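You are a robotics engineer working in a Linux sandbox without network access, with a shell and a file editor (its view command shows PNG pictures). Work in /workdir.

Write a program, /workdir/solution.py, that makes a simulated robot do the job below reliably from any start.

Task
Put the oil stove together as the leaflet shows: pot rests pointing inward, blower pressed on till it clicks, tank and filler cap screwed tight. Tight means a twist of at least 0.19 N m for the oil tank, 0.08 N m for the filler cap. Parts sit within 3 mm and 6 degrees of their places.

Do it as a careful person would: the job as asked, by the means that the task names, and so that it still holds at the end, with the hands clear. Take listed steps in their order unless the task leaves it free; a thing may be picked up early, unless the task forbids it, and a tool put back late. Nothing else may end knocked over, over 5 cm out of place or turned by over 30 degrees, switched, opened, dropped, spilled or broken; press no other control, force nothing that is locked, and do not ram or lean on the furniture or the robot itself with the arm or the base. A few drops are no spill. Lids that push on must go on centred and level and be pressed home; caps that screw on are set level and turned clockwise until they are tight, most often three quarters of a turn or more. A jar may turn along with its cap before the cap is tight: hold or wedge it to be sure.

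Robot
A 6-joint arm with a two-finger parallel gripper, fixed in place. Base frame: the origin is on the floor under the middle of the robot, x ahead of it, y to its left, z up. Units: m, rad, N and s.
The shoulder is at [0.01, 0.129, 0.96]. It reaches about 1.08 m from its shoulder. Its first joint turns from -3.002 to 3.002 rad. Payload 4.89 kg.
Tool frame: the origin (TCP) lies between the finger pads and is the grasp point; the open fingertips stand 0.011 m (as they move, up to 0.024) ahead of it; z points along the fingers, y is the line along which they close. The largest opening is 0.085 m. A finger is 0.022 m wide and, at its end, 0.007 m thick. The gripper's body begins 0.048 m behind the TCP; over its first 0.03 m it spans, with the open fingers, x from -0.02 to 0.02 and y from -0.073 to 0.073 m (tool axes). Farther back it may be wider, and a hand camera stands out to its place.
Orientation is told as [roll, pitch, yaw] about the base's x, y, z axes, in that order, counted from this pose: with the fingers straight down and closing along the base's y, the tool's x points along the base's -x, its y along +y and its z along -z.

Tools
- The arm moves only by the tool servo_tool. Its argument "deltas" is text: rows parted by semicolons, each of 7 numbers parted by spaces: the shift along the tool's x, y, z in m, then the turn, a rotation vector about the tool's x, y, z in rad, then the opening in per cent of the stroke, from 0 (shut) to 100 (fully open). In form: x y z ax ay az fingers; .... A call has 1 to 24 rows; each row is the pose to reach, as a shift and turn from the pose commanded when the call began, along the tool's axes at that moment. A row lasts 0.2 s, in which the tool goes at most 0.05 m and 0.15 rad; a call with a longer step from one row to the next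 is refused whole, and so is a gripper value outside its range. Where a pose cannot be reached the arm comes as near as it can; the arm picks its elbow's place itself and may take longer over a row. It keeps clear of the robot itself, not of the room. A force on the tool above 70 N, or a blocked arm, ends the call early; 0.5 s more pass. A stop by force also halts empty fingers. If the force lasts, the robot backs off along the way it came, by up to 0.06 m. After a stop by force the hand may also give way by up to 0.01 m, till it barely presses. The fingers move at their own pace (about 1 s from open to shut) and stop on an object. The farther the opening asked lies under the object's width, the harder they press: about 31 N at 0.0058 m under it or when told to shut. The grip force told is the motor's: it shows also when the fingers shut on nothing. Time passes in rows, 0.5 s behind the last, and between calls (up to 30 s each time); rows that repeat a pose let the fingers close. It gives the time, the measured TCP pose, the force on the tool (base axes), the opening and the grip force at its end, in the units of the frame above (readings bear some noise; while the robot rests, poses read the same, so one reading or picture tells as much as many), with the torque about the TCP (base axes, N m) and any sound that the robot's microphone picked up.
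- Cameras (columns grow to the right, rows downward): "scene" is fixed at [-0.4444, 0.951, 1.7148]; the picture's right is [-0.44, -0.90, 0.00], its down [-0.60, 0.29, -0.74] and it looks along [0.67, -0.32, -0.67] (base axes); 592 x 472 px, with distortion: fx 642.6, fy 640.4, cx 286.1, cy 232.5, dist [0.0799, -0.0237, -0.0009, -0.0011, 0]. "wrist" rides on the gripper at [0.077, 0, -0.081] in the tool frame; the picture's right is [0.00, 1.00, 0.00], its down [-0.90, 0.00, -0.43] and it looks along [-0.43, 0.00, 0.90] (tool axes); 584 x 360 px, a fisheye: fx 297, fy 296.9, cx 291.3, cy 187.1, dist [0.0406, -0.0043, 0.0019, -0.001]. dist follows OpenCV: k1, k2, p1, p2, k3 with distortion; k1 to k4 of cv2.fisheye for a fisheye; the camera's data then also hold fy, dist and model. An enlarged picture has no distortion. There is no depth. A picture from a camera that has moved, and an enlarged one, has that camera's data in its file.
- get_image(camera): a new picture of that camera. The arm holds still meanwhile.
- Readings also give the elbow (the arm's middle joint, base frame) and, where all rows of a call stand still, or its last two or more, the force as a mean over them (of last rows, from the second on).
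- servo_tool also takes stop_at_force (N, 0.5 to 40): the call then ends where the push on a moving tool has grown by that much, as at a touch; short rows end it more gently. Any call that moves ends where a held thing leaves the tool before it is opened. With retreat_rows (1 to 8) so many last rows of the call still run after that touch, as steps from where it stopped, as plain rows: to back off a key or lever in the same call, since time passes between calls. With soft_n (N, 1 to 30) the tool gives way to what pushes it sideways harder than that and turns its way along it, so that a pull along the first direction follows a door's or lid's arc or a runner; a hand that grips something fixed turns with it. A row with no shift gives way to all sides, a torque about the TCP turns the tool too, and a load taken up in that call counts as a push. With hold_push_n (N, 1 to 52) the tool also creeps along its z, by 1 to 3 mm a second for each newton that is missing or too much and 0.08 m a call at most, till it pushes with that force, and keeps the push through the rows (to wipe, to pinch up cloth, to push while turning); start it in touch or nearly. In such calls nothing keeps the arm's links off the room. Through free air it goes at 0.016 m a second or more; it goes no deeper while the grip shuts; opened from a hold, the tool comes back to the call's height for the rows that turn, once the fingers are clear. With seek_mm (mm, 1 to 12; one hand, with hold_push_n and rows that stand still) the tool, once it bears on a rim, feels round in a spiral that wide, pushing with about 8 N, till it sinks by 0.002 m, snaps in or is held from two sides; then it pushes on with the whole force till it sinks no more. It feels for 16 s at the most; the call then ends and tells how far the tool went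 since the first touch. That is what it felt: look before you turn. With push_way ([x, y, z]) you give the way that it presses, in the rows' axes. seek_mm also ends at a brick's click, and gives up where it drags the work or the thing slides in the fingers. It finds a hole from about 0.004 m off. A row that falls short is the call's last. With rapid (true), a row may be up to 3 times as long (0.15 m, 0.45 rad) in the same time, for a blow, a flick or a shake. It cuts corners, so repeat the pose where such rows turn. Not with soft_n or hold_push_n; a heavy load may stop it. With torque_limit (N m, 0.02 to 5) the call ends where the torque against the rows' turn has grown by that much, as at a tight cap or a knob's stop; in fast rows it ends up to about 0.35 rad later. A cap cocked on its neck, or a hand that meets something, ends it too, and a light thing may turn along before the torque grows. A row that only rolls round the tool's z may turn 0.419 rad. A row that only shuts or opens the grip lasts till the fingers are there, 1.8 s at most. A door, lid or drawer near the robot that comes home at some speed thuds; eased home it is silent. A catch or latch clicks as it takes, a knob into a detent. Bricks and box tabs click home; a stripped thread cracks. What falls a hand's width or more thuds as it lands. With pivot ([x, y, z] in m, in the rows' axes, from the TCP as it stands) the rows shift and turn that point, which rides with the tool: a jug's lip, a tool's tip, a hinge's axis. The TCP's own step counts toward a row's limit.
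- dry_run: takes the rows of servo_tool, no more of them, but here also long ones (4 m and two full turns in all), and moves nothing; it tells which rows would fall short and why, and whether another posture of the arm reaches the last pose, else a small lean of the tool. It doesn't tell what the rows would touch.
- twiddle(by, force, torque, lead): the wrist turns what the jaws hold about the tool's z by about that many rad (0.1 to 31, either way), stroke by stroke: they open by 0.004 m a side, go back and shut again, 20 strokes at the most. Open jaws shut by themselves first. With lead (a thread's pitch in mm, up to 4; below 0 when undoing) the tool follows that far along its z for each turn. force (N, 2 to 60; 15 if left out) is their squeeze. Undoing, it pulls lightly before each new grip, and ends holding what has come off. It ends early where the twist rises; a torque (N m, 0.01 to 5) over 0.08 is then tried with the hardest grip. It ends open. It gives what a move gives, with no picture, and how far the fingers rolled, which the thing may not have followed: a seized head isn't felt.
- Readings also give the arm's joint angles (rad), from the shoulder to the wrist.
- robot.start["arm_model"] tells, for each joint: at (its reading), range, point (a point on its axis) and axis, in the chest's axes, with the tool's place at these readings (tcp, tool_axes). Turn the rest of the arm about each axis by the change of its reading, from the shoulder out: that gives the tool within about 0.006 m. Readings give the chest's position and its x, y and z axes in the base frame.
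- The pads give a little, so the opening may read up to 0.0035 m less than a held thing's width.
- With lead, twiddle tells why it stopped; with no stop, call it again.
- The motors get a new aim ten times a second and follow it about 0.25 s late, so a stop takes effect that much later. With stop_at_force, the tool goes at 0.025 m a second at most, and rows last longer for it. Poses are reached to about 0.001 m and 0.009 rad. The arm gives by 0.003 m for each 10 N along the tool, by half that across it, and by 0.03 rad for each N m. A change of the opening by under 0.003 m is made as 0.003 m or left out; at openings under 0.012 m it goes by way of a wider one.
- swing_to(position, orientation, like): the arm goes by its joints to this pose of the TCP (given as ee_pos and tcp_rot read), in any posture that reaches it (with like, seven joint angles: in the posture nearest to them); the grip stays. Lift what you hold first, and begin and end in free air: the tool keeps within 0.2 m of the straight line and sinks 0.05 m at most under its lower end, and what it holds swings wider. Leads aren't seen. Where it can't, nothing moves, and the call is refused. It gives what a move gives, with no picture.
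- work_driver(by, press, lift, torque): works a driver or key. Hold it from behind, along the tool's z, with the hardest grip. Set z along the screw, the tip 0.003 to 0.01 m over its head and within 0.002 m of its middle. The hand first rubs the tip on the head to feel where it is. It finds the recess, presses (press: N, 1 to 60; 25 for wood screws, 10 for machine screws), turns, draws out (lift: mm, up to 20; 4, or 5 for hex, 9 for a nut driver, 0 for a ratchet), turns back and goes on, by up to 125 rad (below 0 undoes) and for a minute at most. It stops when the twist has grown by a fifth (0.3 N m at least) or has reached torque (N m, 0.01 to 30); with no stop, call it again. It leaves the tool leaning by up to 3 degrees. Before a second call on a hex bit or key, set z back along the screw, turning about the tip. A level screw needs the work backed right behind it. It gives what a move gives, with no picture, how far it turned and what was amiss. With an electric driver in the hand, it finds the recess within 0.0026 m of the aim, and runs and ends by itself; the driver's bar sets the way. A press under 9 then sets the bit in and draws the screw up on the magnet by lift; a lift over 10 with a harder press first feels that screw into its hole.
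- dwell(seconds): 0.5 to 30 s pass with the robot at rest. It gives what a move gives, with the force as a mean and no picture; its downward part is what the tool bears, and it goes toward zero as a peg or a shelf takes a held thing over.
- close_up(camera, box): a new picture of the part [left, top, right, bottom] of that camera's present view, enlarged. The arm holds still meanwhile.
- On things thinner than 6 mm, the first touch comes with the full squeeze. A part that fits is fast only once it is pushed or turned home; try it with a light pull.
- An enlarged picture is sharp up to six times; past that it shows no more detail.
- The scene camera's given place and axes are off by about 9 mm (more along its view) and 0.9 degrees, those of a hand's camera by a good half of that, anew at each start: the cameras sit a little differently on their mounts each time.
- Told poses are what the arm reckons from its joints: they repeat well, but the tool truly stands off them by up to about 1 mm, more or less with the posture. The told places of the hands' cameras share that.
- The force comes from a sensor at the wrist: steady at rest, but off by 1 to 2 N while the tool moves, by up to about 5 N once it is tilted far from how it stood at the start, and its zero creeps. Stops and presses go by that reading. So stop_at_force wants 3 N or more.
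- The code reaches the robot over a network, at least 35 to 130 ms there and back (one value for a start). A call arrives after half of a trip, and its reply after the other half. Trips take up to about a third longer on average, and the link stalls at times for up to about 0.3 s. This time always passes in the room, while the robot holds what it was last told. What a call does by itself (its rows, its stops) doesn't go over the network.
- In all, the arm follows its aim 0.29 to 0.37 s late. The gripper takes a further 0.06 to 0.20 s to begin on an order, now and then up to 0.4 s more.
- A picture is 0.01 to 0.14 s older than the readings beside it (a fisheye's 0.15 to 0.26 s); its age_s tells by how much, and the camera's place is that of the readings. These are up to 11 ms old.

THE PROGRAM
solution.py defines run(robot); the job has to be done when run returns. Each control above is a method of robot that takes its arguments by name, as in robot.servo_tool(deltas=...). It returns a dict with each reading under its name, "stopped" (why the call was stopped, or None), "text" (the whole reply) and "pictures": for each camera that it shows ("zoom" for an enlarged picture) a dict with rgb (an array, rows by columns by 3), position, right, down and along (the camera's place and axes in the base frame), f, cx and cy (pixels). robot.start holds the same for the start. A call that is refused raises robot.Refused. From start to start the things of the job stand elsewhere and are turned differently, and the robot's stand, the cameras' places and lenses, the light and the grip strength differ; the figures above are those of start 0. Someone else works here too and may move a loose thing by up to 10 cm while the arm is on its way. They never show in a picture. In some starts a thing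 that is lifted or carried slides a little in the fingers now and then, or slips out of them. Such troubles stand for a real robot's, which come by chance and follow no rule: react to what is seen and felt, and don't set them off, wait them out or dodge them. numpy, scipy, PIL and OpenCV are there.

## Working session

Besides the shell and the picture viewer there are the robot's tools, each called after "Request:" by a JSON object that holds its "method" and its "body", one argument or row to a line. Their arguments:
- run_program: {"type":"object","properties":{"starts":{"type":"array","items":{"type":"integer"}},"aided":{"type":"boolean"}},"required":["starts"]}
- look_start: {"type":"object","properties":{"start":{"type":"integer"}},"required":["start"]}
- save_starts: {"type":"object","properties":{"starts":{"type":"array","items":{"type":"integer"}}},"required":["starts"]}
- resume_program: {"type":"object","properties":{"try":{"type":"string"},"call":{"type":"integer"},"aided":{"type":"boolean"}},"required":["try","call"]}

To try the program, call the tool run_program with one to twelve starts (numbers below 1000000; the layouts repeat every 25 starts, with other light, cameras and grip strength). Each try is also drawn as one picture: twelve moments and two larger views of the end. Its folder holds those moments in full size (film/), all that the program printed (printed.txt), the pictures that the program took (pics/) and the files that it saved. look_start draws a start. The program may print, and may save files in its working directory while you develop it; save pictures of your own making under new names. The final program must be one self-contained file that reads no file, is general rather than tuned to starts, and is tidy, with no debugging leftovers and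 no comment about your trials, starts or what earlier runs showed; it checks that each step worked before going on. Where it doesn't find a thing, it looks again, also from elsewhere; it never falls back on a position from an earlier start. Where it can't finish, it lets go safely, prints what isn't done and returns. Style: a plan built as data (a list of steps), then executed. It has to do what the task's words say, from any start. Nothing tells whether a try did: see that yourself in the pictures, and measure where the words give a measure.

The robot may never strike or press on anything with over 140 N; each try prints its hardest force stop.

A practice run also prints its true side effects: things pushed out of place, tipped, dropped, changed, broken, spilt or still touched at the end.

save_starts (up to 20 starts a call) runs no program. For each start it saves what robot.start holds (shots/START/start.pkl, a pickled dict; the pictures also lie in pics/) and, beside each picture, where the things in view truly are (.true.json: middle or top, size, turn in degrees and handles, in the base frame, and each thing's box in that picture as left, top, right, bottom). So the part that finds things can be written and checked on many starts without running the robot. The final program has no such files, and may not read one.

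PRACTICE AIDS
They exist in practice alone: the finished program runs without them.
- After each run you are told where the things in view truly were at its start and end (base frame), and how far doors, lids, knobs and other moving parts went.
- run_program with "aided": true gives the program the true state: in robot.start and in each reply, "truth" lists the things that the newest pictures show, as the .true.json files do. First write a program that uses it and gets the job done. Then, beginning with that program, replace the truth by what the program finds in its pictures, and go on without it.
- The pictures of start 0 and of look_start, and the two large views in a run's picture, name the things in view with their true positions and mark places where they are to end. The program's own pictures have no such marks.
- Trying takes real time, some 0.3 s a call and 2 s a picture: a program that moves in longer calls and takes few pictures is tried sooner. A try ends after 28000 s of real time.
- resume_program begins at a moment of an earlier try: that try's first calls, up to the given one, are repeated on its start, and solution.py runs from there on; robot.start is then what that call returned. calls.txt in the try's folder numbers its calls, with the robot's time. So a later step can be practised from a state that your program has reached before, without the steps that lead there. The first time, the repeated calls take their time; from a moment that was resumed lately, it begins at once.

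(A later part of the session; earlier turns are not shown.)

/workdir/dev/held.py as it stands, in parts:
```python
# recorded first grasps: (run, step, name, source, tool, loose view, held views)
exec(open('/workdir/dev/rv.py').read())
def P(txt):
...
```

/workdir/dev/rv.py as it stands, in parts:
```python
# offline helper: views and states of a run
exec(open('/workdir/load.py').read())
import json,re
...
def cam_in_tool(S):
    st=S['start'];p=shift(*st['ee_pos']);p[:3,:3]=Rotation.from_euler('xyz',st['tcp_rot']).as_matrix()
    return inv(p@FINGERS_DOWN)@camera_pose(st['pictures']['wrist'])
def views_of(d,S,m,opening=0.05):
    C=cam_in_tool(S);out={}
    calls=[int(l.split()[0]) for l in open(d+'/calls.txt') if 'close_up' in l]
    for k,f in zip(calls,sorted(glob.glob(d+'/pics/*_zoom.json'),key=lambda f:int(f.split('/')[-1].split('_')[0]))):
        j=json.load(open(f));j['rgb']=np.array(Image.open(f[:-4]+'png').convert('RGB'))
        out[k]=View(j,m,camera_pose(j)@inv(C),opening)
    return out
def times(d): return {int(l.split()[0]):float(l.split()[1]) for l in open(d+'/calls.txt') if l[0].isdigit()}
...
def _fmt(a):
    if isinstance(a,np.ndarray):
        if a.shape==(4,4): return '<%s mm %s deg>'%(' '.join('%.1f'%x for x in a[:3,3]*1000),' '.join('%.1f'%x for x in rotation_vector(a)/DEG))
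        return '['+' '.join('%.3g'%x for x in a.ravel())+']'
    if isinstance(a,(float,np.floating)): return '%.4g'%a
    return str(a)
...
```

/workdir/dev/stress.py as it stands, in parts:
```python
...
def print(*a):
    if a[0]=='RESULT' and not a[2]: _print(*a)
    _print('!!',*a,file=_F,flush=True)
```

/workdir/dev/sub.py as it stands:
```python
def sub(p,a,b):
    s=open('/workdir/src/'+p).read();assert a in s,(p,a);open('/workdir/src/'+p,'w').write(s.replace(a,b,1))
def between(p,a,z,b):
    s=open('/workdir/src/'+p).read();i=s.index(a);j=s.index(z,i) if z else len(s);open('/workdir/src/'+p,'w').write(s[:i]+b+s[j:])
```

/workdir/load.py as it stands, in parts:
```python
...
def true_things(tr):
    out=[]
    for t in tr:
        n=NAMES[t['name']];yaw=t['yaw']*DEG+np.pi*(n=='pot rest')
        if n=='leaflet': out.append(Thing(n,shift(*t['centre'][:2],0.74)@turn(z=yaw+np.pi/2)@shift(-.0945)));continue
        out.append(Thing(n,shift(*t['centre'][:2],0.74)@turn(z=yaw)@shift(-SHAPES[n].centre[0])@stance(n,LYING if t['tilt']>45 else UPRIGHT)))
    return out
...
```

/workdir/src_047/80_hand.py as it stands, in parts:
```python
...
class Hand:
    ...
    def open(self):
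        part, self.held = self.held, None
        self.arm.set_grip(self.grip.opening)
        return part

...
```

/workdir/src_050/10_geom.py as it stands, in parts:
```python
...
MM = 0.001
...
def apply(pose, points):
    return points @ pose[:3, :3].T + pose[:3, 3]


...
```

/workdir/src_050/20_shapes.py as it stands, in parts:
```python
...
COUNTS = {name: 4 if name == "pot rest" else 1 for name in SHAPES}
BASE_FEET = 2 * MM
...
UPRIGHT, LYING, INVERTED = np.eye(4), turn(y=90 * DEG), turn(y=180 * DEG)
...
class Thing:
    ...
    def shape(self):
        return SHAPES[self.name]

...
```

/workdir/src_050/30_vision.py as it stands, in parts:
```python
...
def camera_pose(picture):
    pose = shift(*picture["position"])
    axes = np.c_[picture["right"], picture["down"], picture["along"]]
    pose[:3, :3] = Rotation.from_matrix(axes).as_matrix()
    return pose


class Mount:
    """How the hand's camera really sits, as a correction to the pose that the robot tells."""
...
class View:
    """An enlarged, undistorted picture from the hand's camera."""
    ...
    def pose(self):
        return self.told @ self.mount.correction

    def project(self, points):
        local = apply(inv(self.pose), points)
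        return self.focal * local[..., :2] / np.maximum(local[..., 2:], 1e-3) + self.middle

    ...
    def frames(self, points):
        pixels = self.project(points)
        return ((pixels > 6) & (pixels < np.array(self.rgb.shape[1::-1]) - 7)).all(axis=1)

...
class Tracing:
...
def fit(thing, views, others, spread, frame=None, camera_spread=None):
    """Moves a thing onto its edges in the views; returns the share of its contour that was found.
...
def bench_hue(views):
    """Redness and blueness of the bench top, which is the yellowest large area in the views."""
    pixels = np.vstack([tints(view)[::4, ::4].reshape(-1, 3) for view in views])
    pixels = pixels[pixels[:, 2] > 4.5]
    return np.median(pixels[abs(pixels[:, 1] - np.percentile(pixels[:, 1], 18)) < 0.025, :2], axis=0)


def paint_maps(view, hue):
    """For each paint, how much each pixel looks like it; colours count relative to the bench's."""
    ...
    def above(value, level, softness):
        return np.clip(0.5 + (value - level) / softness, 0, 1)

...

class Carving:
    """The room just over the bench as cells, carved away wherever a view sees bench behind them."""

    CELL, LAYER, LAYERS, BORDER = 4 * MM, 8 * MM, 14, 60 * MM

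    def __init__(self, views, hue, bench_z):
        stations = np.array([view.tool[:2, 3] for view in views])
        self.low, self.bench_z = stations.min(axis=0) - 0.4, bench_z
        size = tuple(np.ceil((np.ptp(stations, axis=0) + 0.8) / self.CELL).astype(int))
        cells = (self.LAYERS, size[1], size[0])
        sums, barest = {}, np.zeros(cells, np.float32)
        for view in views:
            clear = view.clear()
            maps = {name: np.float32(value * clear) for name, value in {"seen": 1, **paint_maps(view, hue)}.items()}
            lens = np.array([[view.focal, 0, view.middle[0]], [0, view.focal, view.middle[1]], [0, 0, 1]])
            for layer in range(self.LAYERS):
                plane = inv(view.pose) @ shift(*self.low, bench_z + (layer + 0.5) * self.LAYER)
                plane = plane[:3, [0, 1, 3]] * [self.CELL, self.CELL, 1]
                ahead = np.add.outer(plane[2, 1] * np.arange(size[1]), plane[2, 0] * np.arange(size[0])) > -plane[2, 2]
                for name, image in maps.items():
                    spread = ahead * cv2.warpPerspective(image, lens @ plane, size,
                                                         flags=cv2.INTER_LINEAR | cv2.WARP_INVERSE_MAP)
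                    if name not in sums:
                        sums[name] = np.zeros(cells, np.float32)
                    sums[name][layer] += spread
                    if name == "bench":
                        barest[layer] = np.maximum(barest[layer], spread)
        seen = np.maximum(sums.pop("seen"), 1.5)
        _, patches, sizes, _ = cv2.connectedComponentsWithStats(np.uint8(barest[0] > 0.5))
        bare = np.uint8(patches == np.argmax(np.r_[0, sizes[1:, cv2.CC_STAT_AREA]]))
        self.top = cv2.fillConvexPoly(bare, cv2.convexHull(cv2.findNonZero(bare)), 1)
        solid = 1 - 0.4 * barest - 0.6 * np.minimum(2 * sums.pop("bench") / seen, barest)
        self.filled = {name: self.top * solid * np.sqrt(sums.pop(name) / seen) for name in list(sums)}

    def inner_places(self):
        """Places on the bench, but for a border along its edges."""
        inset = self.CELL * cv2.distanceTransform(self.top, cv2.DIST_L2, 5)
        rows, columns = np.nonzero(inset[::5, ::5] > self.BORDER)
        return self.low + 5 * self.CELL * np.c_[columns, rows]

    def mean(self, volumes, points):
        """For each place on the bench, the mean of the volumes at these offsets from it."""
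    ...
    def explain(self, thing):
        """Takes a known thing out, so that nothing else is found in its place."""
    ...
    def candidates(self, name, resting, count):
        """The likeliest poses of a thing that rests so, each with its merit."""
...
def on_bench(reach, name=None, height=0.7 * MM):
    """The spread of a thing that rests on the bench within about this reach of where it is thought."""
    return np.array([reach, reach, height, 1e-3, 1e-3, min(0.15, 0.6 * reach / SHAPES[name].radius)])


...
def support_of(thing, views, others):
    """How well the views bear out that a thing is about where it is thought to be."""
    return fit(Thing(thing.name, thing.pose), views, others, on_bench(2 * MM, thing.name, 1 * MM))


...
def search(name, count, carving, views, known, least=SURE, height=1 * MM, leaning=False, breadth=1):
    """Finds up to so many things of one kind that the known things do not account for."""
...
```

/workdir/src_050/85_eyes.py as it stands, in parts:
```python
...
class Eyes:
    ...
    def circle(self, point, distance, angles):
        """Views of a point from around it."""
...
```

View /workdir/runs/050_start168/film.png

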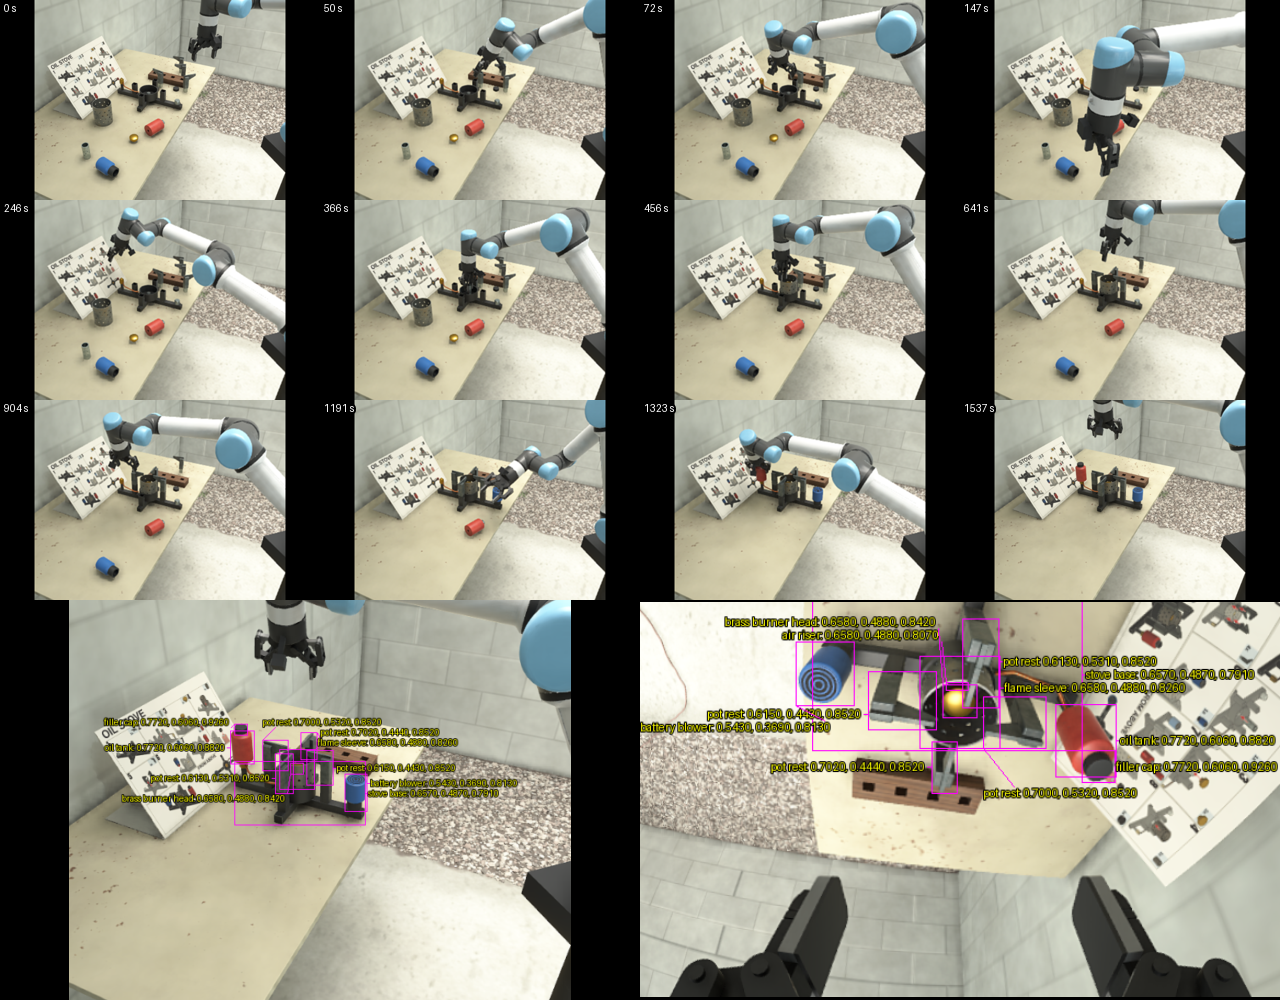

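View /workdir/runs/050_start153/film.png

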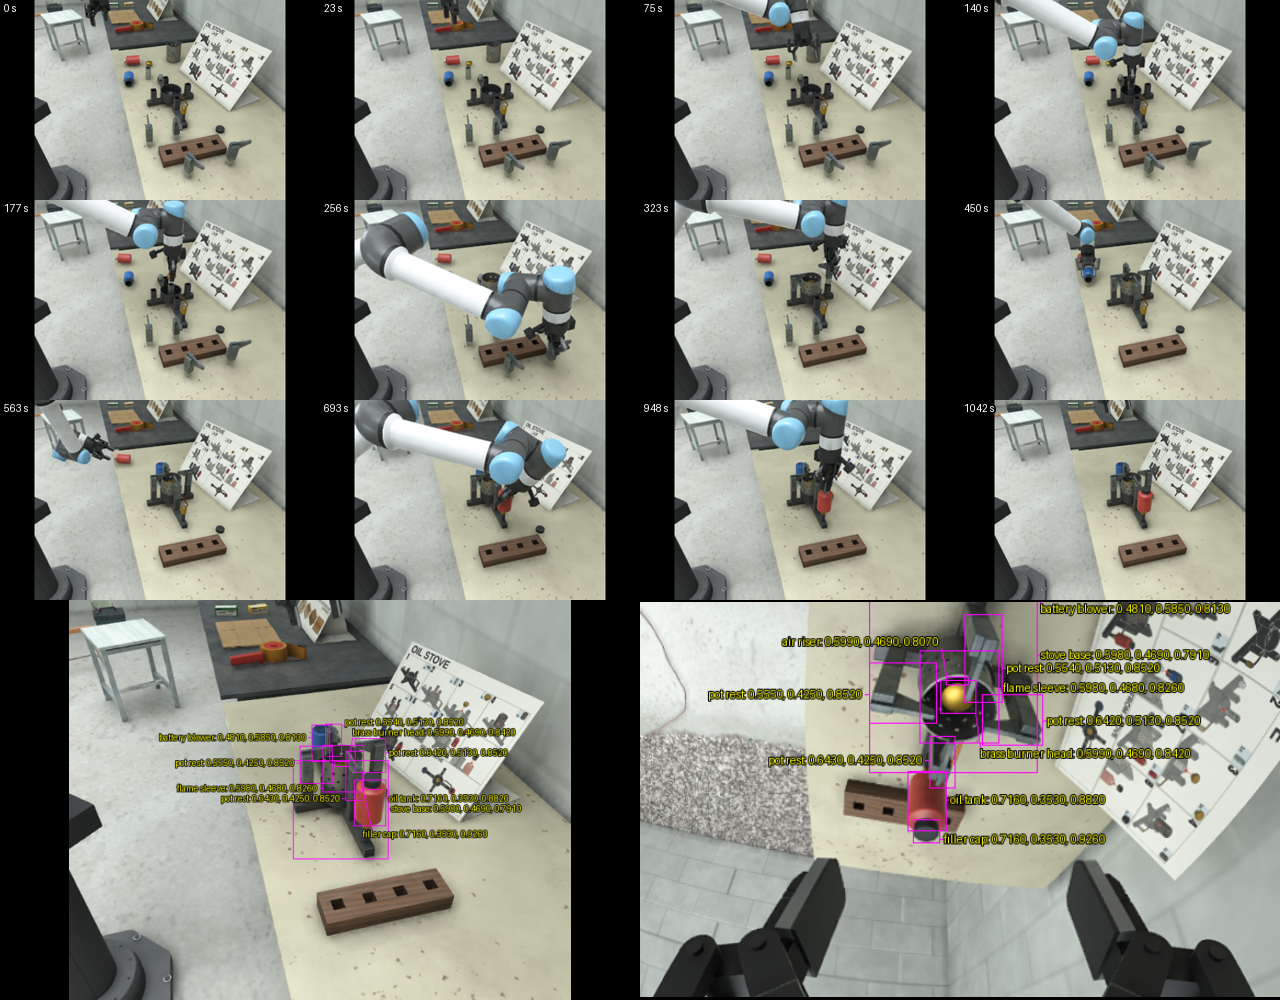

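```bash
cd /workdir; sed -n 270,404p src/30_vision.py; head -c 600 runs/050_start153/calls.txt; tail -3 runs/050_start153/calls.txt
```

```text
    def explain(self, thing):
        """Takes a known thing out, so that nothing else is found in its place."""
        mask = np.zeros(self.top.shape, np.uint8)
        for solid in thing.shape.solids:
            corners = (apply(thing.pose, solid.reshape(-1, 3))[:, :2] - self.low) / self.CELL
            cv2.fillConvexPoly(mask, cv2.convexHull(np.rint(corners).astype(np.int32)), 1)
        top = int((apply(thing.pose, thing.shape.corners)[:, 2].max() - self.bench_z) / self.LAYER) + 1
        for filled in self.filled.values():
            filled[:top, mask > 0] = 0

    def candidates(self, name, resting, count):
        """The likeliest poses of a thing that rests so, each with its merit."""
        shape, rest, dice = SHAPES[name], stance(name, resting), np.random.default_rng(0)
        skin = apply(rest, shape.skin)
        usable = np.flatnonzero((shape.paints != "") & (skin[:, 2] < self.LAYERS * self.LAYER))
        inner = dice.choice(usable, 110)
        ring = skin[dice.choice(usable, 3000)] + np.c_[dice.normal(0, 0.012, (3000, 2)), np.zeros(3000)]
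        solids = [cv2.convexHull(apply(rest, s.reshape(-1, 3))[:, :2].astype(np.float32)) for s in shape.solids]
        outside = np.array([min(-cv2.pointPolygonTest(s, tuple(p[:2]), True) for s in solids) for p in ring])
        ring = ring[(outside > 6 * MM) & (outside < 16 * MM)][:70]
        inner = inner[np.argsort(skin[inner, 2])]
        volumes = [self.filled[paint] for paint in shape.paints[inner]]
        best, best_yaw = np.full(self.top.shape, -9, np.float32), np.zeros(self.top.shape)
        bearings = np.arctan2(*(np.indices(self.top.shape) * self.CELL + self.low[::-1, None, None]))
        for yaw in headings(name, resting, 72 if name in FIXTURES else 24):
            points = apply(turn(z=yaw), skin[inner])
            lower, upper = self.mean(volumes[:40], points[:40]), self.mean(volumes[40:], points[40:])
            around = self.mean([volumes[len(volumes) // 2]] * len(ring), apply(turn(z=yaw), ring))
            merit = np.sqrt(abs(lower * upper)) - 0.9 * around
            if name == "leaflet":  # it is set up to face the robot
                merit[np.cos(bearings - yaw) < 0.75] = 0
            best_yaw[merit > best] = yaw
            best = np.maximum(best, merit)
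        rows, columns = np.nonzero((best == maximum_filter(best, 7)) & (best > 0.08))
        found = []
        for row, column in sorted(zip(rows, columns), key=lambda cell: -best[cell])[:count]:
            place = shift(*self.low + self.CELL * np.array([column, row]), self.bench_z)
            found.append((float(best[row, column]), place @ turn(z=best_yaw[row, column]) @ rest))
        return found


def on_bench(reach, name=None, height=0.7 * MM):
    """The spread of a thing that rests on the bench within about this reach of where it is thought."""
    return np.array([reach, reach, height, 1e-3, 1e-3, min(0.15, 0.6 * reach / SHAPES[name].radius)])


def overlap(first, second):
    """Whether two things would run into each other."""
    if norm(first.centre - second.centre) > first.shape.radius + second.shape.radius:
        return False
    distances = cKDTree(apply(first.pose, first.shape.skin)).query(apply(second.pose, second.shape.skin))[0]
    return np.mean(distances < 2.5 * MM) > 0.06


def best_views(thing, views, count=6):
    """The views that show a thing largest and nearest to their middle."""
    def rank(view):
        depth = apply(inv(view.pose), thing.centre)[2]
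        return abs(depth) * (1 + (norm(view.project(thing.centre) - np.array(view.rgb.shape[:2]) / 2) / 260) ** 4)

    return sorted(views, key=rank)[:count]


def in_sight(thing, views, others):
    """The views that show at least half of a thing's contour."""
    def share(view):
        chosen = thing.shape.contours(apply(inv(thing.pose), view.pose[:3, 3]))
        points = apply(thing.pose, thing.shape.edge_points[chosen[::len(chosen) // 100 + 1]])
        return view.shows(points, [thing, *others]).sum() / max(np.sum(~thing.shape.hides(
            apply(inv(thing.pose), view.pose[:3, 3]), apply(inv(thing.pose), points))), 1)

    return [view for view in best_views(thing, views) if share(view) > 0.5]


def support_of(thing, views, others):
    """How well the views bear out that a thing is about where it is thought to be."""
    return fit(Thing(thing.name, thing.pose), views, others, on_bench(2 * MM, thing.name, 1 * MM))


def lookalikes(thing, fin_ways=12):
    """The poses that a thing on the bench is easily taken to have: turned about the bulk of it."""
    pivot = shift(*apply(thing.pose, thing.shape.hub))
    count = fin_ways if thing.name == "pot rest" and lean(thing.pose) < 0.1 else 1 if thing.name == "leaflet" else 2
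    return [pivot @ turn(z=yaw) @ inv(pivot) @ thing.pose for yaw in headings(thing.name, thing.pose, count)]


def is_reversed(cap, view):
    """Whether the end of the cap that faces the camera is the other one than thought; its mouth is dark inside."""
    sight = apply(inv(cap.pose), view.pose[:3, 3]) - cap.shape.centre
    top_shows = sight[2] > 0

    def brightness(radius):
        ring = np.c_[outline(24) * radius, np.full(24, 2 * cap.shape.centre[2] * top_shows)]
        columns, rows = np.int32(view.project(apply(cap.pose, ring))).T
        return np.median(view.light[rows, columns].sum(axis=1))

    if abs(sight[2]) < 0.3 * norm(sight) or not view.frames(apply(cap.pose, cap.shape.corners)).all():
        return False
    return (brightness(10 * MM) < 0.65 * brightness(14.5 * MM)) == top_shows


def settle(thing, views, others, least, height=1 * MM):
    """Fits a roughly placed thing on the bench, giving up early if it is far from the least support."""
    for reach in [20 * MM] * (thing.name == "leaflet") + [5 * MM, 2 * MM]:
        support = fit(thing, views, others, on_bench(reach, thing.name, height))
        if support < 0.7 * least:
            break
    return support


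def settle_leaning(thing, views, others, bench_z):
    """Fits a roughly placed part that may lean on something, or lie on top of it."""
    for reach in 14 * MM, 8 * MM, 4 * MM, 2 * MM:
        support = fit(thing, views, others, [reach] * 3 + [25 * reach] * 3)
    return support if apply(thing.pose, thing.shape.corners)[:, 2].min() > bench_z - 3 * MM else 0.0


def search(name, count, carving, views, known, least=SURE, height=1 * MM, leaning=False, breadth=1):
    """Finds up to so many things of one kind that the known things do not account for."""
    rated = []
    for resting in RESTING[name]:
        tries = 4 if resting is not UPRIGHT else count + 3 if name == "pot rest" else 10 + 10 * is_round(name)
        for merit, place in carving.candidates(name, resting, min(tries, 3) if leaning else tries * breadth):
            for pose in lookalikes(Thing(name, place), 4 if leaning or breadth > 1 else 12):
                thing = Thing(name, pose)
                nearest = best_views(thing, views)
                support = (settle_leaning(thing, nearest, known, carving.bench_z) if leaning
                           else settle(thing, nearest, known, least, height))
                rated.append((support + 0.5 * merit, support, thing))
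    chosen = []
    for _, support, thing in sorted(rated, key=lambda entry: -entry[0]):
        if len(chosen) < count and support > least and not any(overlap(other, thing) for other in known + chosen):
            chosen.append(thing)
            carving.explain(thing)
1 5.5 s servo_tool
2 6.5 s servo_tool
3 7.6 s dwell
4 7.7 s close_up
5 9.8 s servo_tool
6 10.9 s dwell
7 11.0 s close_up
8 13.2 s servo_tool
9 14.3 s dwell
10 14.4 s close_up
11 16.6 s servo_tool
12 17.7 s dwell
13 17.8 s close_up
14 19.9 s servo_tool
15 21.0 s dwell
16 21.1 s close_up
17 23.3 s servo_tool
18 24.4 s dwell
19 24.5 s close_up
20 26.6 s servo_tool
21 27.7 s dwell
22 27.8 s close_up
23 30.0 s servo_tool
24 31.1 s dwell
25 31.1 s close_up
26 33.3 s servo_tool
27 34.4 s dwell
28 34.5 s close_up
29 52.6 s servo_tool
30 53.7 s dwell
31 53.8 s close_up
32 57.8 s servo_tool
33 58.9 s dw581 1038.3 s servo_tool
582 1040.2 s servo_tool
583 1041.8 s servo_tool
```

Request:
{"method": "save_starts", "body": {
  "starts": [168,153]
}}

```text
shots/168: start.pkl, pics/000_scene.true.json, pics/000_wrist.true.json
shots/153: start.pkl, pics/000_scene.true.json, pics/000_wrist.true.json
```

```bash
cd /workdir && cat > /tmp/r168.py <<'E'
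exec(open('/workdir/dev/rv.py').read())
d='runs/050_start168';S={'start':pickle.load(open('shots/168/start.pkl','rb'))};m=Mount()
V=views_of(d,S,m,0.085);ks=sorted(V);T=times(d)
vs=[V[k] for k in ks]
views,near=vs[:9],vs[9:15]
hue=bench_hue(views);c=Carving(views,hue,0.74)
base=search('base',1,c,views,[],0.2,4*MM)[0]
for vv in views,views+near,views+near:
    for reach in 5*MM,3*MM: fit(base,vv,[],on_bench(reach,'base',4*MM),camera_spread=[4*MM]*3+[0.008]*3)
z=base.pose[2,3]-BASE_FEET;print(_fmt(base.pose),z,hue)
rest=true_things([dict(name='pot rest',centre=[0.904,0.209,0.795],yaw=-128,tilt=0)])[0]
pickle.dump((m.correction,z,hue,base.pose),open('/tmp/c168.pkl','wb'))
rows=[]
for k in ks:
    v=V[k]
    if v.frames(apply(rest.pose,rest.shape.corners)).all() and T[k]<1100:
        rows.append(k);print(k,T[k],'depth %.2f'%apply(inv(v.pose),rest.centre)[2],'support %.2f'%support_of(rest,[v],[]),end=' | ')
ims=[]
for k in rows[:12]:
    v=V[k];x,y=np.int32(v.project(rest.centre));im=cv2.copyMakeBorder(v.rgb[...,::-1],100,100,100,100,0)[y:y+200,x:x+200].copy();cv2.putText(im,str(k),(2,14),0,.5,(0,0,255));ims.append(im)
ims+= [ims[0]*0]*(-len(ims)%6)
cv2.imwrite('/tmp/m.png',np.vstack([np.hstack(ims[i:i+6]) for i in range(0,len(ims),6)]))
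E
python /tmp/r168.py
```

```text
<657.0 487.6 741.4 mm 0.1 0.1 46.0 deg> 0.7394163696760432 [ 0.001  -0.1397]
6 8.5 depth 0.50 support 0.82 | 9 11.8 depth 0.41 support 0.83 | 12 15.1 depth 0.49 support 0.84 | 51 114.9 depth 0.40 support 0.86 | 54 118.2 depth 0.50 support 0.82 | 57 121.5 depth 0.41 support 0.83 | 60 124.8 depth 0.49 support 0.77 | 307 628.1 depth 0.51 support 0.75 | 319 655.6 depth 0.61 support 0.82 | 325 665.7 depth 0.49 support 0.71 | 328 669.1 depth 0.41 support 0.82 | 331 672.4 depth 0.50 support 0.85 | 334 675.7 depth 0.40 support 0.83 | 382 778.1 depth 0.61 support 0.81 | 388 787.8 depth 0.40 support 0.87 | 391 791.0 depth 0.50 support 0.82 | 394 794.4 depth 0.41 support 0.83 | 397 797.6 depth 0.49 support 0.89 | 479 980.7 depth 0.54 support 0.81 | 491 1007.3 depth 0.61 support 0.81 | 497 1017.3 depth 0.49 support 0.57 | 500 1020.6 depth 0.41 support 0.81 | 503 1023.9 depth 0.50 support 0.87 | 506 1027.2 depth 0.40 support 0.83 | 531 1076.5 depth 0.20 support 0.89 | 
```

View /tmp/m.png

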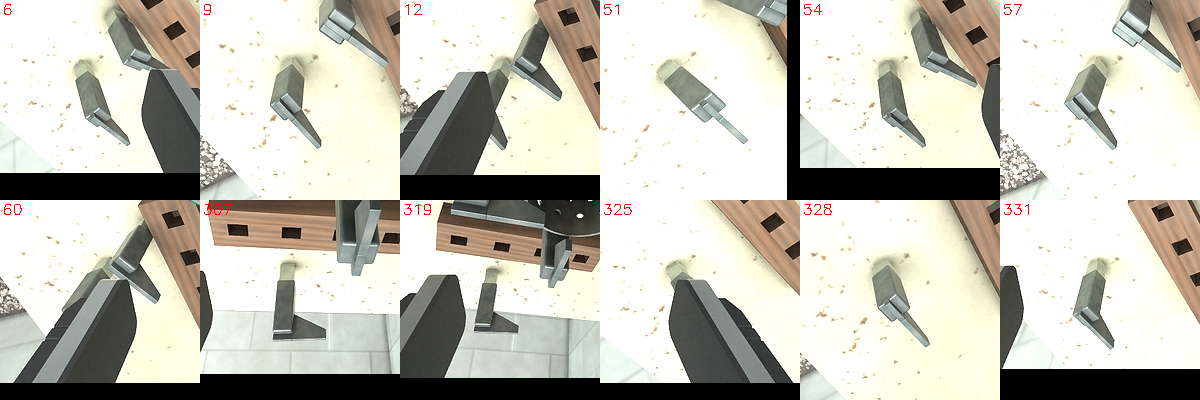

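```bash
cd /workdir && sed -n 196,219p src/30_vision.py; cat > /tmp/r168b.py <<'E'
exec(open('/workdir/dev/rv.py').read())
d='runs/050_start168';S={'start':pickle.load(open('shots/168/start.pkl','rb'))};m=Mount()
m.correction,z,hue,bp=pickle.load(open('/tmp/c168.pkl','rb'))
V=views_of(d,S,m,0.085);ks=sorted(V);vs=[V[k] for k in ks][:27]
c=Carving(vs,hue,z)
c.explain(Thing('base',bp))
for me,p in c.candidates('pot rest',UPRIGHT,12): print('%.2f'%me,_fmt(p))
print(list(c.filled))
g=np.hstack([c.filled['grey'][l] for l in (1,5,10)]+[c.top*.5])
x,y=np.int32((np.array([.904,.209])-c.low)/c.CELL);print(x,y,c.top[y,x],c.filled['grey'][:,y-3:y+4,x-3:x+4].max(axis=(1,2)))
im=cv2.cvtColor(np.uint8(np.clip(g*255,0,255)),cv2.COLOR_GRAY2BGR)
for i in range(4): cv2.circle(im,(int(x+i*c.top.shape[1]),int(y)),14,(0,0,255))
cv2.imwrite('/tmp/m2.png',im[::-1])
E
python /tmp/r168b.py
```

```text
    """Redness and blueness of the bench top, which is the yellowest large area in the views."""
    pixels = np.vstack([tints(view)[::4, ::4].reshape(-1, 3) for view in views])
    pixels = pixels[pixels[:, 2] > 4.5]
    return np.median(pixels[abs(pixels[:, 1] - np.percentile(pixels[:, 1], 18)) < 0.025, :2], axis=0)


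def paint_maps(view, hue):
    """For each paint, how much each pixel looks like it; colours count relative to the bench's."""
    red, blue, bright = np.moveaxis(tints(view) - np.float32([*hue, 0]), 2, 0)
    alike = (abs(red) < 0.03) & (abs(blue) < 0.035) & (bright > 4.3)
    bright = bright - (np.median(bright[alike]) if alike.mean() > 0.03 else 5.2)

    def above(value, level, softness):
        return np.clip(0.5 + (value - level) / softness, 0, 1)

    bench = above(red, -0.027, 0.025) * above(-red, -0.11, 0.05) * above(-abs(blue + 0.015), -0.055, 0.02)
    bench = cv2.morphologyEx(bench * above(bright, -0.5, 0.25), cv2.MORPH_OPEN, np.ones((7, 7), np.uint8))
    neutral = above(-red, -0.06, 0.05) * above(red, -0.2, 0.1) * above(-abs(blue - 0.07), -0.2, 0.1) * (1 - bench)
    paper = neutral * above(bright, -0.2, 0.3)
    return {"bench": bench, "grey": neutral - 0.6 * paper, "paper": paper,
            "red": above(red, 0.38, 0.1) * above(blue, -0.25, 0.1),
            "blue": above(blue, 0.33, 0.1), "brass": above(-blue, 0.3, 0.2) * above(-red, -0.4, 0.1),
            "wood": above(-abs(red - 0.2), -0.12, 0.05) * above(-abs(blue), -0.2, 0.1)}

0.52 <766.0 380.3 739.4 mm 0.0 0.0 45.0 deg>
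0.50 <798.0 220.3 739.4 mm 0.0 0.0 -45.0 deg>
0.47 <50.0 852.3 739.4 mm -0.0 -0.0 -135.0 deg>
0.46 <670.0 264.3 739.4 mm -0.0 -0.0 -90.0 deg>
0.45 <22.0 816.3 739.4 mm 0.0 0.0 60.0 deg>
0.45 <958.0 828.3 739.4 mm 0.0 0.0 120.0 deg>
0.45 <346.0 864.3 739.4 mm -0.0 -0.0 -105.0 deg>
0.44 <330.0 1128.3 739.4 mm 0.0 0.0 45.0 deg>
0.44 <558.0 784.3 739.4 mm -0.0 -0.0 -150.0 deg>
0.43 <922.0 228.3 739.4 mm 0.0 0.0 0.0 deg>
0.42 <798.0 984.3 739.4 mm 0.0 0.0 120.0 deg>
0.42 <78.0 876.3 739.4 mm -0.0 -0.0 -150.0 deg>
['grey', 'paper', 'red', 'blue', 'brass', 'wood']
340 180 0 [0.2432 0.3541 0.4875 0.7142 0.8173 0.861  0.8641 0.8852 0.8615 0.8736 0.9152 0.9473 0.9487 0.9487]
```

View /tmp/m2.png

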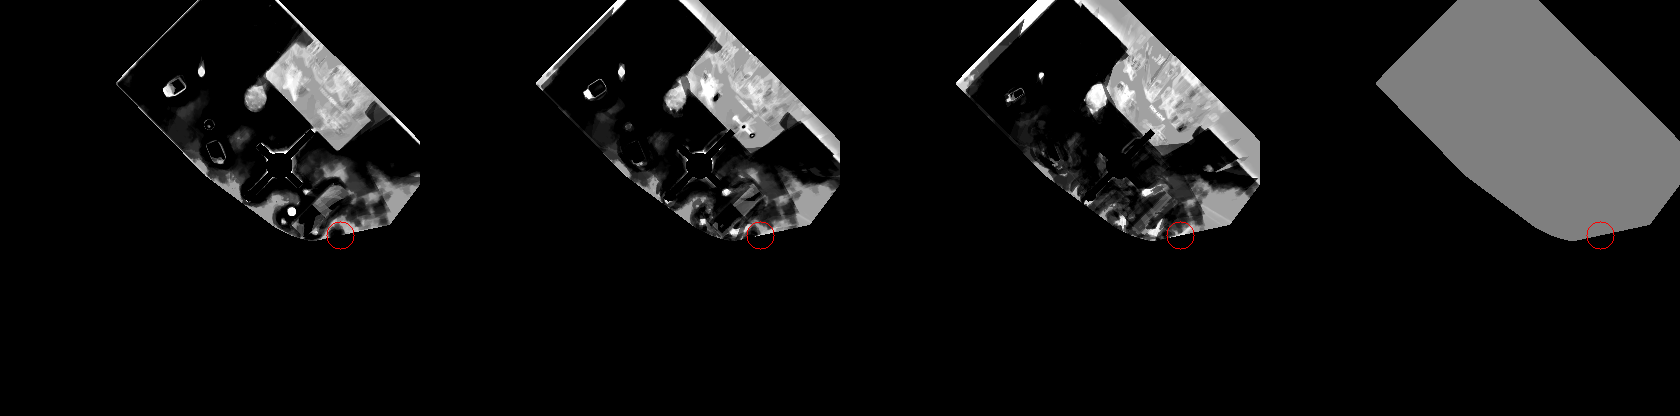

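```bash
cd /workdir && sed -n 1,60p src/30_vision.py; sed -n 186,196p src/30_vision.py; cat >> /tmp/r168b.py <<'E'
ims=[]
for v in vs[:9]+vs[15:18]:
    pm=paint_maps(v,hue);a=v.rgb[...,::-1];b=cv2.cvtColor(np.uint8(255*pm['bench']),cv2.COLOR_GRAY2BGR)
    ims.append(cv2.resize(np.vstack([a,b]),None,fx=.36,fy=.36,interpolation=cv2.INTER_AREA))
cv2.imwrite('/tmp/m.png',np.vstack([np.hstack(ims[:6]),np.hstack(ims[6:])]))
E
python /tmp/r168b.py > /dev/null
```

```text
# -------------------------------------------------------------------------------------- vision

SURE = 0.55  # the share of a thing's contour that has to be seen before it is believed


def camera_pose(picture):
    pose = shift(*picture["position"])
    axes = np.c_[picture["right"], picture["down"], picture["along"]]
    pose[:3, :3] = Rotation.from_matrix(axes).as_matrix()
    return pose


class Mount:
    """How the hand's camera really sits, as a correction to the pose that the robot tells."""

    def __init__(self):
        self.correction = np.eye(4)


class View:
    """An enlarged, undistorted picture from the hand's camera."""

    def __init__(self, picture, mount, tool, opening):
        self.rgb, self.mount, self.tool = picture["rgb"], mount, tool
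        self.told, self.focal = camera_pose(picture), picture["f"]
        self.middle = np.array([picture["cx"], picture["cy"]]) - 0.5
        self.fingers = hand_spheres(opening)[0]
        self.light = np.uint16(65535 * cv2.GaussianBlur((np.float32(self.rgb) / 255) ** 2.2, (0, 0), 0.7))

    @property
    def pose(self):
        return self.told @ self.mount.correction

    def project(self, points):
        local = apply(inv(self.pose), points)
        return self.focal * local[..., :2] / np.maximum(local[..., 2:], 1e-3) + self.middle

    def clear(self):
        """The pixels that the fingers leave free."""
        mask = np.ones(self.rgb.shape[:2], np.uint8)
        centres = apply(self.tool, self.fingers[:, :3])
        depths = apply(inv(self.pose), centres)[:, 2]
        for pixel, depth, radius in zip(self.project(centres), depths, self.fingers[:, 3]):
            if depth > 0.04:
                cv2.circle(mask, tuple(pixel.astype(int)), int(self.focal * (1.15 * radius + 4 * MM) / depth), 0, -1)
        return mask

    def frames(self, points):
        pixels = self.project(points)
        return ((pixels > 6) & (pixels < np.array(self.rgb.shape[1::-1]) - 7)).all(axis=1)

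    def shows(self, points, blockers):
        """Which points are in the picture, and hidden neither by the fingers nor by a blocker."""
        shown, eye = self.frames(points), self.pose[:3, 3]
        lengths = norm(points - eye, axis=1, keepdims=True)
        spheres = apply(self.tool, self.fingers[:, :3]) - eye
        along = (points - eye) / lengths @ spheres.T
        grazing = np.sum(spheres ** 2, axis=1) - along ** 2 < (self.fingers[:, 3] + 2 * MM) ** 2
        shown &= ~(grazing & (along < lengths + 8 * MM)).any(axis=1)
    return float(np.sum(found * (abs(offsets - rates @ step) < 1.2 * windows)) / max(len(found), 120))


def tints(view):
    """Redness, blueness and brightness of each pixel, on a log scale."""
    logs = np.log(cv2.GaussianBlur(view.rgb.astype(np.float32), (0, 0), 1) + 8)
    return np.dstack([logs[..., 0] - logs[..., 1], logs[..., 2] - logs[..., 1], logs[..., 1]])


def bench_hue(views):
    """Redness and blueness of the bench top, which is the yellowest large area in the views."""
```

View /tmp/m.png

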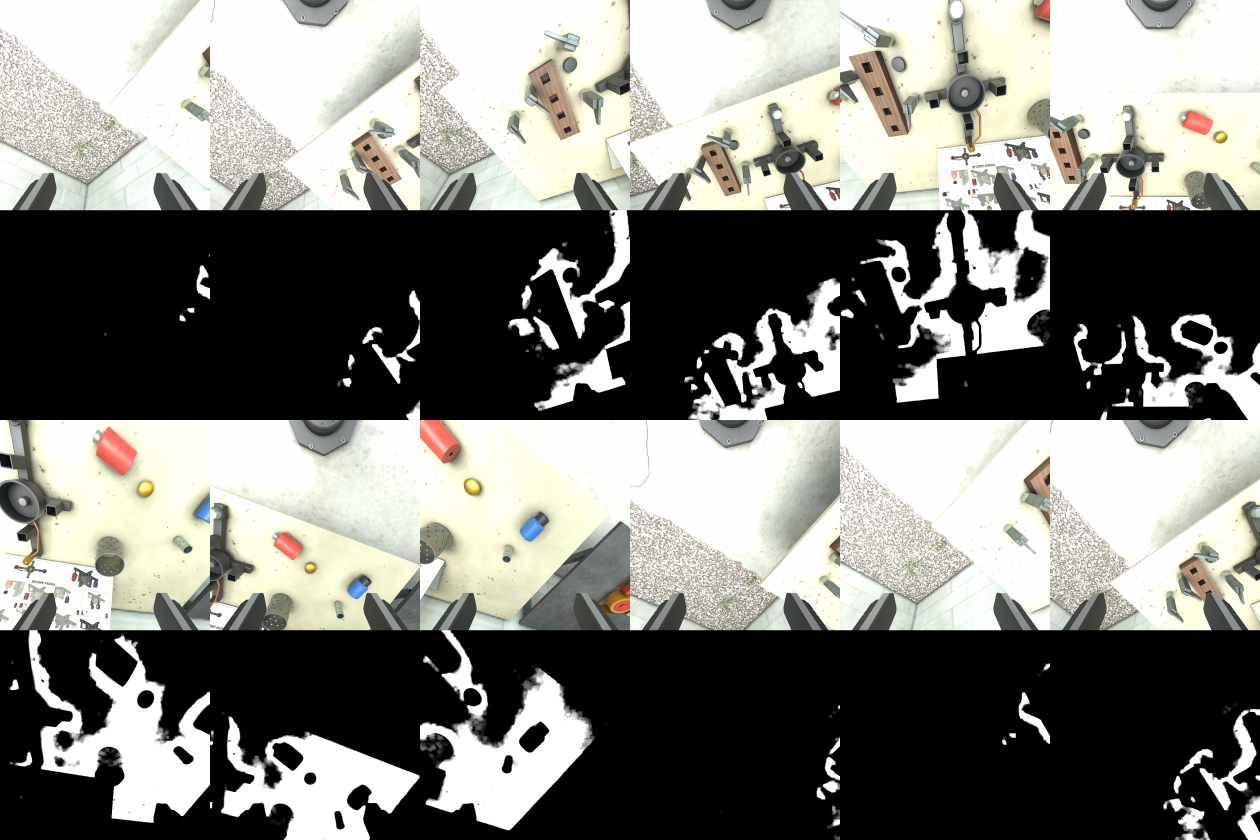

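```bash
cd /workdir && cat > /tmp/gl.py <<'E'
exec(open('/workdir/dev/rv.py').read())
for s in 0,168,153,7: print(s,_fmt(cam_in_tool({'start':pickle.load(open(f'shots/{s}/start.pkl','rb'))})))
out=[];seen=set()
for d in sorted(glob.glob('runs/0[345]*'),reverse=True):
    s=int(d.split('start')[1]) if 'start' in d else None
    fs=sorted(glob.glob(d+'/pics/*_zoom.png'),key=lambda f:int(f.split('/')[-1].split('_')[0]))
    if s in seen or len(fs)<40 or d<'runs/035': continue
    seen.add(s)
    g=[(cv2.imread(f)[...,1:].min(axis=2)>=248).mean() for f in fs[2:7]]
    w=[(cv2.imread(f).min(axis=2)>=235).mean() for f in fs[2:7]]
    out.append((np.mean(w),np.mean(g),d))
out.sort(reverse=True);pickle.dump(out,open('/tmp/gl.pkl','wb'))
print(len(out),' '.join('%s:%.2f/%.2f'%(d.split('start')[1],w,g) for w,g,d in out))
E
python /tmp/gl.py
```

```text
0 <77.1 0.2 -81.2 mm -20.0 -20.0 88.4 deg>
168 <77.1 0.0 -80.7 mm -20.0 -20.0 88.4 deg>
153 <77.3 0.1 -81.2 mm -19.9 -20.0 88.4 deg>
7 <78.9 -0.2 -80.1 mm -19.9 -20.0 88.4 deg>
83 168:0.45/0.58 160:0.13/0.09 130:0.11/0.16 123:0.08/0.07 82:0.08/0.13 80:0.07/0.05 91:0.06/0.06 98:0.06/0.07 120:0.06/0.05 138:0.05/0.04 113:0.04/0.02 14:0.04/0.06 131:0.04/0.02 147:0.04/0.07 129:0.03/0.03 139:0.03/0.02 110:0.03/0.01 106:0.03/0.05 83:0.03/0.04 115:0.03/0.07 142:0.03/0.03 90:0.02/0.02 81:0.02/0.02 146:0.02/0.04 88:0.02/0.02 134:0.02/0.01 78:0.02/0.02 114:0.02/0.00 132:0.02/0.01 152:0.02/0.00 126:0.01/0.02 96:0.01/0.00 122:0.01/0.01 103:0.01/0.01 86:0.01/0.02 89:0.01/0.01 153:0.01/0.01 125:0.01/0.00 117:0.01/0.00 109:0.01/0.00 121:0.01/0.00 3:0.01/0.00 79:0.01/0.00 149:0.00/0.00 141:0.00/0.00 148:0.00/0.02 94:0.00/0.00 111:0.00/0.00 108:0.00/0.00 145:0.00/0.00 140:0.00/0.00 151:0.00/0.00 116:0.00/0.00 97:0.00/0.00 143:0.00/0.00 17:0.00/0.00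 124:0.00/0.00 136:0.00/0.00 154:0.00/0.00 95:0.00/0.00 9:0.00/0.00 104:0.00/0.00 144:0.00/0.00 127:0.00/0.00 84:0.00/0.00 92:0.00/0.00 135:0.00/0.00 118:0.00/0.00 93:0.00/0.00 119:0.00/0.00 161:0.00/0.00 133:0.00/0.00 128:0.00/0.00 137:0.00/0.00 85:0.00/0.00 150:0.00/0.00 99:0.00/0.00 101:0.00/0.00 112:0.00/0.00 105:0.00/0.00 102:0.00/0.00 100:0.00/0.00 87:0.00/0.00
```

```bash
cd /workdir && cat > /tmp/p12.py <<'E'
from sub import *
sub('30_vision.py','''    bench = above(red, -0.027, 0.025) * above(-red, -0.11, 0.05) * above(-abs(blue + 0.015), -0.055, 0.02)
    bench = cv2.morphologyEx(bench * above(bright, -0.5, 0.25), cv2.MORPH_OPEN, np.ones((7, 7), np.uint8))
''','''    def broad(image):
        return cv2.morphologyEx(np.float32(image), cv2.MORPH_OPEN, np.ones((7, 7), np.uint8))

    tinted = above(red, -0.027, 0.025) * above(-red, -0.11, 0.05) * above(-abs(blue + 0.015), -0.055, 0.02)
    bench = tinted * above(bright, -0.5, 0.25)
    glare = above(np.float32(cv2.blur(view.rgb, (3, 3))[..., :2].min(axis=2)), 243, 8)
    bench, bench_or_glare = broad(bench), broad(np.maximum(bench, glare))
''')
sub('30_vision.py','''    return {"bench": bench, "grey": neutral - 0.6 * paper, "paper": paper,
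''','''    return {"bench": bench, "bench or glare": bench_or_glare, "grey": neutral - 0.6 * paper, "paper": paper,
''')
sub('30_vision.py','''        sums, barest = {}, np.zeros(cells, np.float32)
''','''        sums, barest = {}, {name: np.zeros(cells, np.float32) for name in ("bench", "bench or glare")}
''')
sub('30_vision.py','''                    if name == "bench":
                        barest[layer] = np.maximum(barest[layer], spread)
''','''                    if name in barest:
                        barest[name][layer] = np.maximum(barest[name][layer], spread)
''')
between('30_vision.py','        _, patches, sizes, _ = cv2.connected','    def inner_places','''        self.top = largest_patch(barest["bench"][0])
        solid = {name: np.maximum(self.top, largest_patch(bare[0]))
                 * (1 - 0.4 * bare - 0.6 * np.minimum(2 * sums.pop(name) / seen, bare)) for name, bare in barest.items()}
        # Glare may be overexposed bench, or else paper, but it is none of the other paints.
        self.filled = {name: solid["bench" if name == "paper" else "bench or glare"] * np.sqrt(sums.pop(name) / seen)
                       for name in list(sums)}

''')
sub('30_vision.py','''class Carving:
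''','''def largest_patch(image):
    """The convex hull of the largest bright patch, as a mask."""
    _, patches, sizes, _ = cv2.connectedComponentsWithStats(np.uint8(image > 0.5))
    mask = np.uint8(patches == np.argmax(np.r_[0, sizes[1:, cv2.CC_STAT_AREA]]))
    return cv2.fillConvexPoly(mask, cv2.convexHull(cv2.findNonZero(mask)), 1)


class Carving:
''')
E
PYTHONPATH=dev:$PYTHONPATH python /tmp/p12.py
cat > dev/stock.py <<'E'
# offline: first look from a run's pictures.  usage: stock.py srcdir gain starts...
import sys
exec(open('/workdir/dev/rv.py').read().replace("open('/workdir/load.py').read()","open('/workdir/load.py').read().replace('/workdir/src/','/workdir/%s/'%sys.argv[1])"))
gain=float(sys.argv[2]);D={int(d.split('start')[1]):d for _,_,d in pickle.load(open('/tmp/gl.pkl','rb'))}
C=cam_in_tool({'start':pickle.load(open('shots/0/start.pkl','rb'))})
def truth(s):
    tr={}
    for f in glob.glob(f'shots/{s%25}/**/*.true.json',recursive=True):
        t=json.load(open(f));t=t if isinstance(t,list) else t['things']
        for x in t: tr[(x['name'],tuple(x['centre']))]=x
    return true_things(tr.values())
for s in map(int,sys.argv[3:]):
    d=D[s];m=Mount();vs=[];t0=time.time()
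    for f in sorted(glob.glob(d+'/pics/*_zoom.json'),key=lambda f:int(f.split('/')[-1].split('_')[0]))[:15]:
        j=json.load(open(f));j['rgb']=np.uint8(np.clip(np.array(Image.open(f[:-4]+'png').convert('RGB'))*gain,0,255));vs.append(View(j,m,camera_pose(j)@inv(C),0.085))
    views=vs[:9];hue=bench_hue(views);c=Carving(views,hue,0.74);area=len(c.inner_places())
    found=search('base',1,c,views,[],0.2,4*MM)
    if not found: print(s,gain,'NO BASE');continue
    base=found[0]
    for vv in views,vs,vs:
        for reach in 5*MM,3*MM: fit(base,vv,[],on_bench(reach,'base',4*MM),camera_spread=[4*MM]*3+[0.008]*3)
    c=Carving(vs,hue,base.pose[2,3]-BASE_FEET);c.explain(base)
    for n in COUNTS:
        if n!='base': found+=search(n,COUNTS[n],c,vs,found)
    T=truth(s);near=lambda a,L:any(a.name==b.name and norm(a.centre-b.centre)<(.02 if a.name=='leaflet' else .01) for b in L)
    print(s,gain,'hue',_fmt(hue),'inner',area,'missing',[t.name for t in T if not near(t,found)],'false',[t.name for t in found if not near(t,T)],'%.0fs'%(time.time()-t0),flush=True)
E
(timeout 560 python dev/stock.py src_050 1 168 160 130 123 82 80 91 98 120 138 150 > /tmp/s_a.txt 2>&1 & timeout 560 python dev/stock.py src 1 168 160 130 123 82 80 91 98 120 138 150 > /tmp/s_b.txt 2>&1; wait); cat /tmp/s_a.txt; echo; cat /tmp/s_b.txt
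```

```text
168 1.0 hue [0.000987 -0.14] inner 1362 missing ['pot rest'] false ['leaflet', 'block'] 91s
160 1.0 hue [0.0314 -0.123] inner 1520 missing [] false ['leaflet'] 69s
130 1.0 hue [0.0348 -0.144] inner 1609 missing [] false ['leaflet'] 77s
123 1.0 hue [0.000781 -0.132] inner 1624 missing [] false ['leaflet', 'block'] 82s
82 1.0 hue [0.0415 -0.158] inner 1582 missing [] false ['leaflet'] 83s
80 1.0 hue [-0.0227 -0.0917] inner 1620 missing [] false ['leaflet'] 80s

168 1.0 hue [0.000987 -0.14] inner 1362 missing [] false ['leaflet', 'block'] 93s
160 1.0 hue [0.0314 -0.123] inner 1520 missing [] false ['leaflet'] 76s
130 1.0 hue [0.0348 -0.144] inner 1609 missing ['pot rest'] false ['leaflet'] 78s
123 1.0 hue [0.000781 -0.132] inner 1624 missing [] false ['leaflet', 'block'] 86s
82 1.0 hue [0.0415 -0.158] inner 1582 missing [] false ['leaflet'] 92s
80 1.0 hue [-0.0227 -0.0917] inner 1620 missing [] false ['leaflet'] 90s
```

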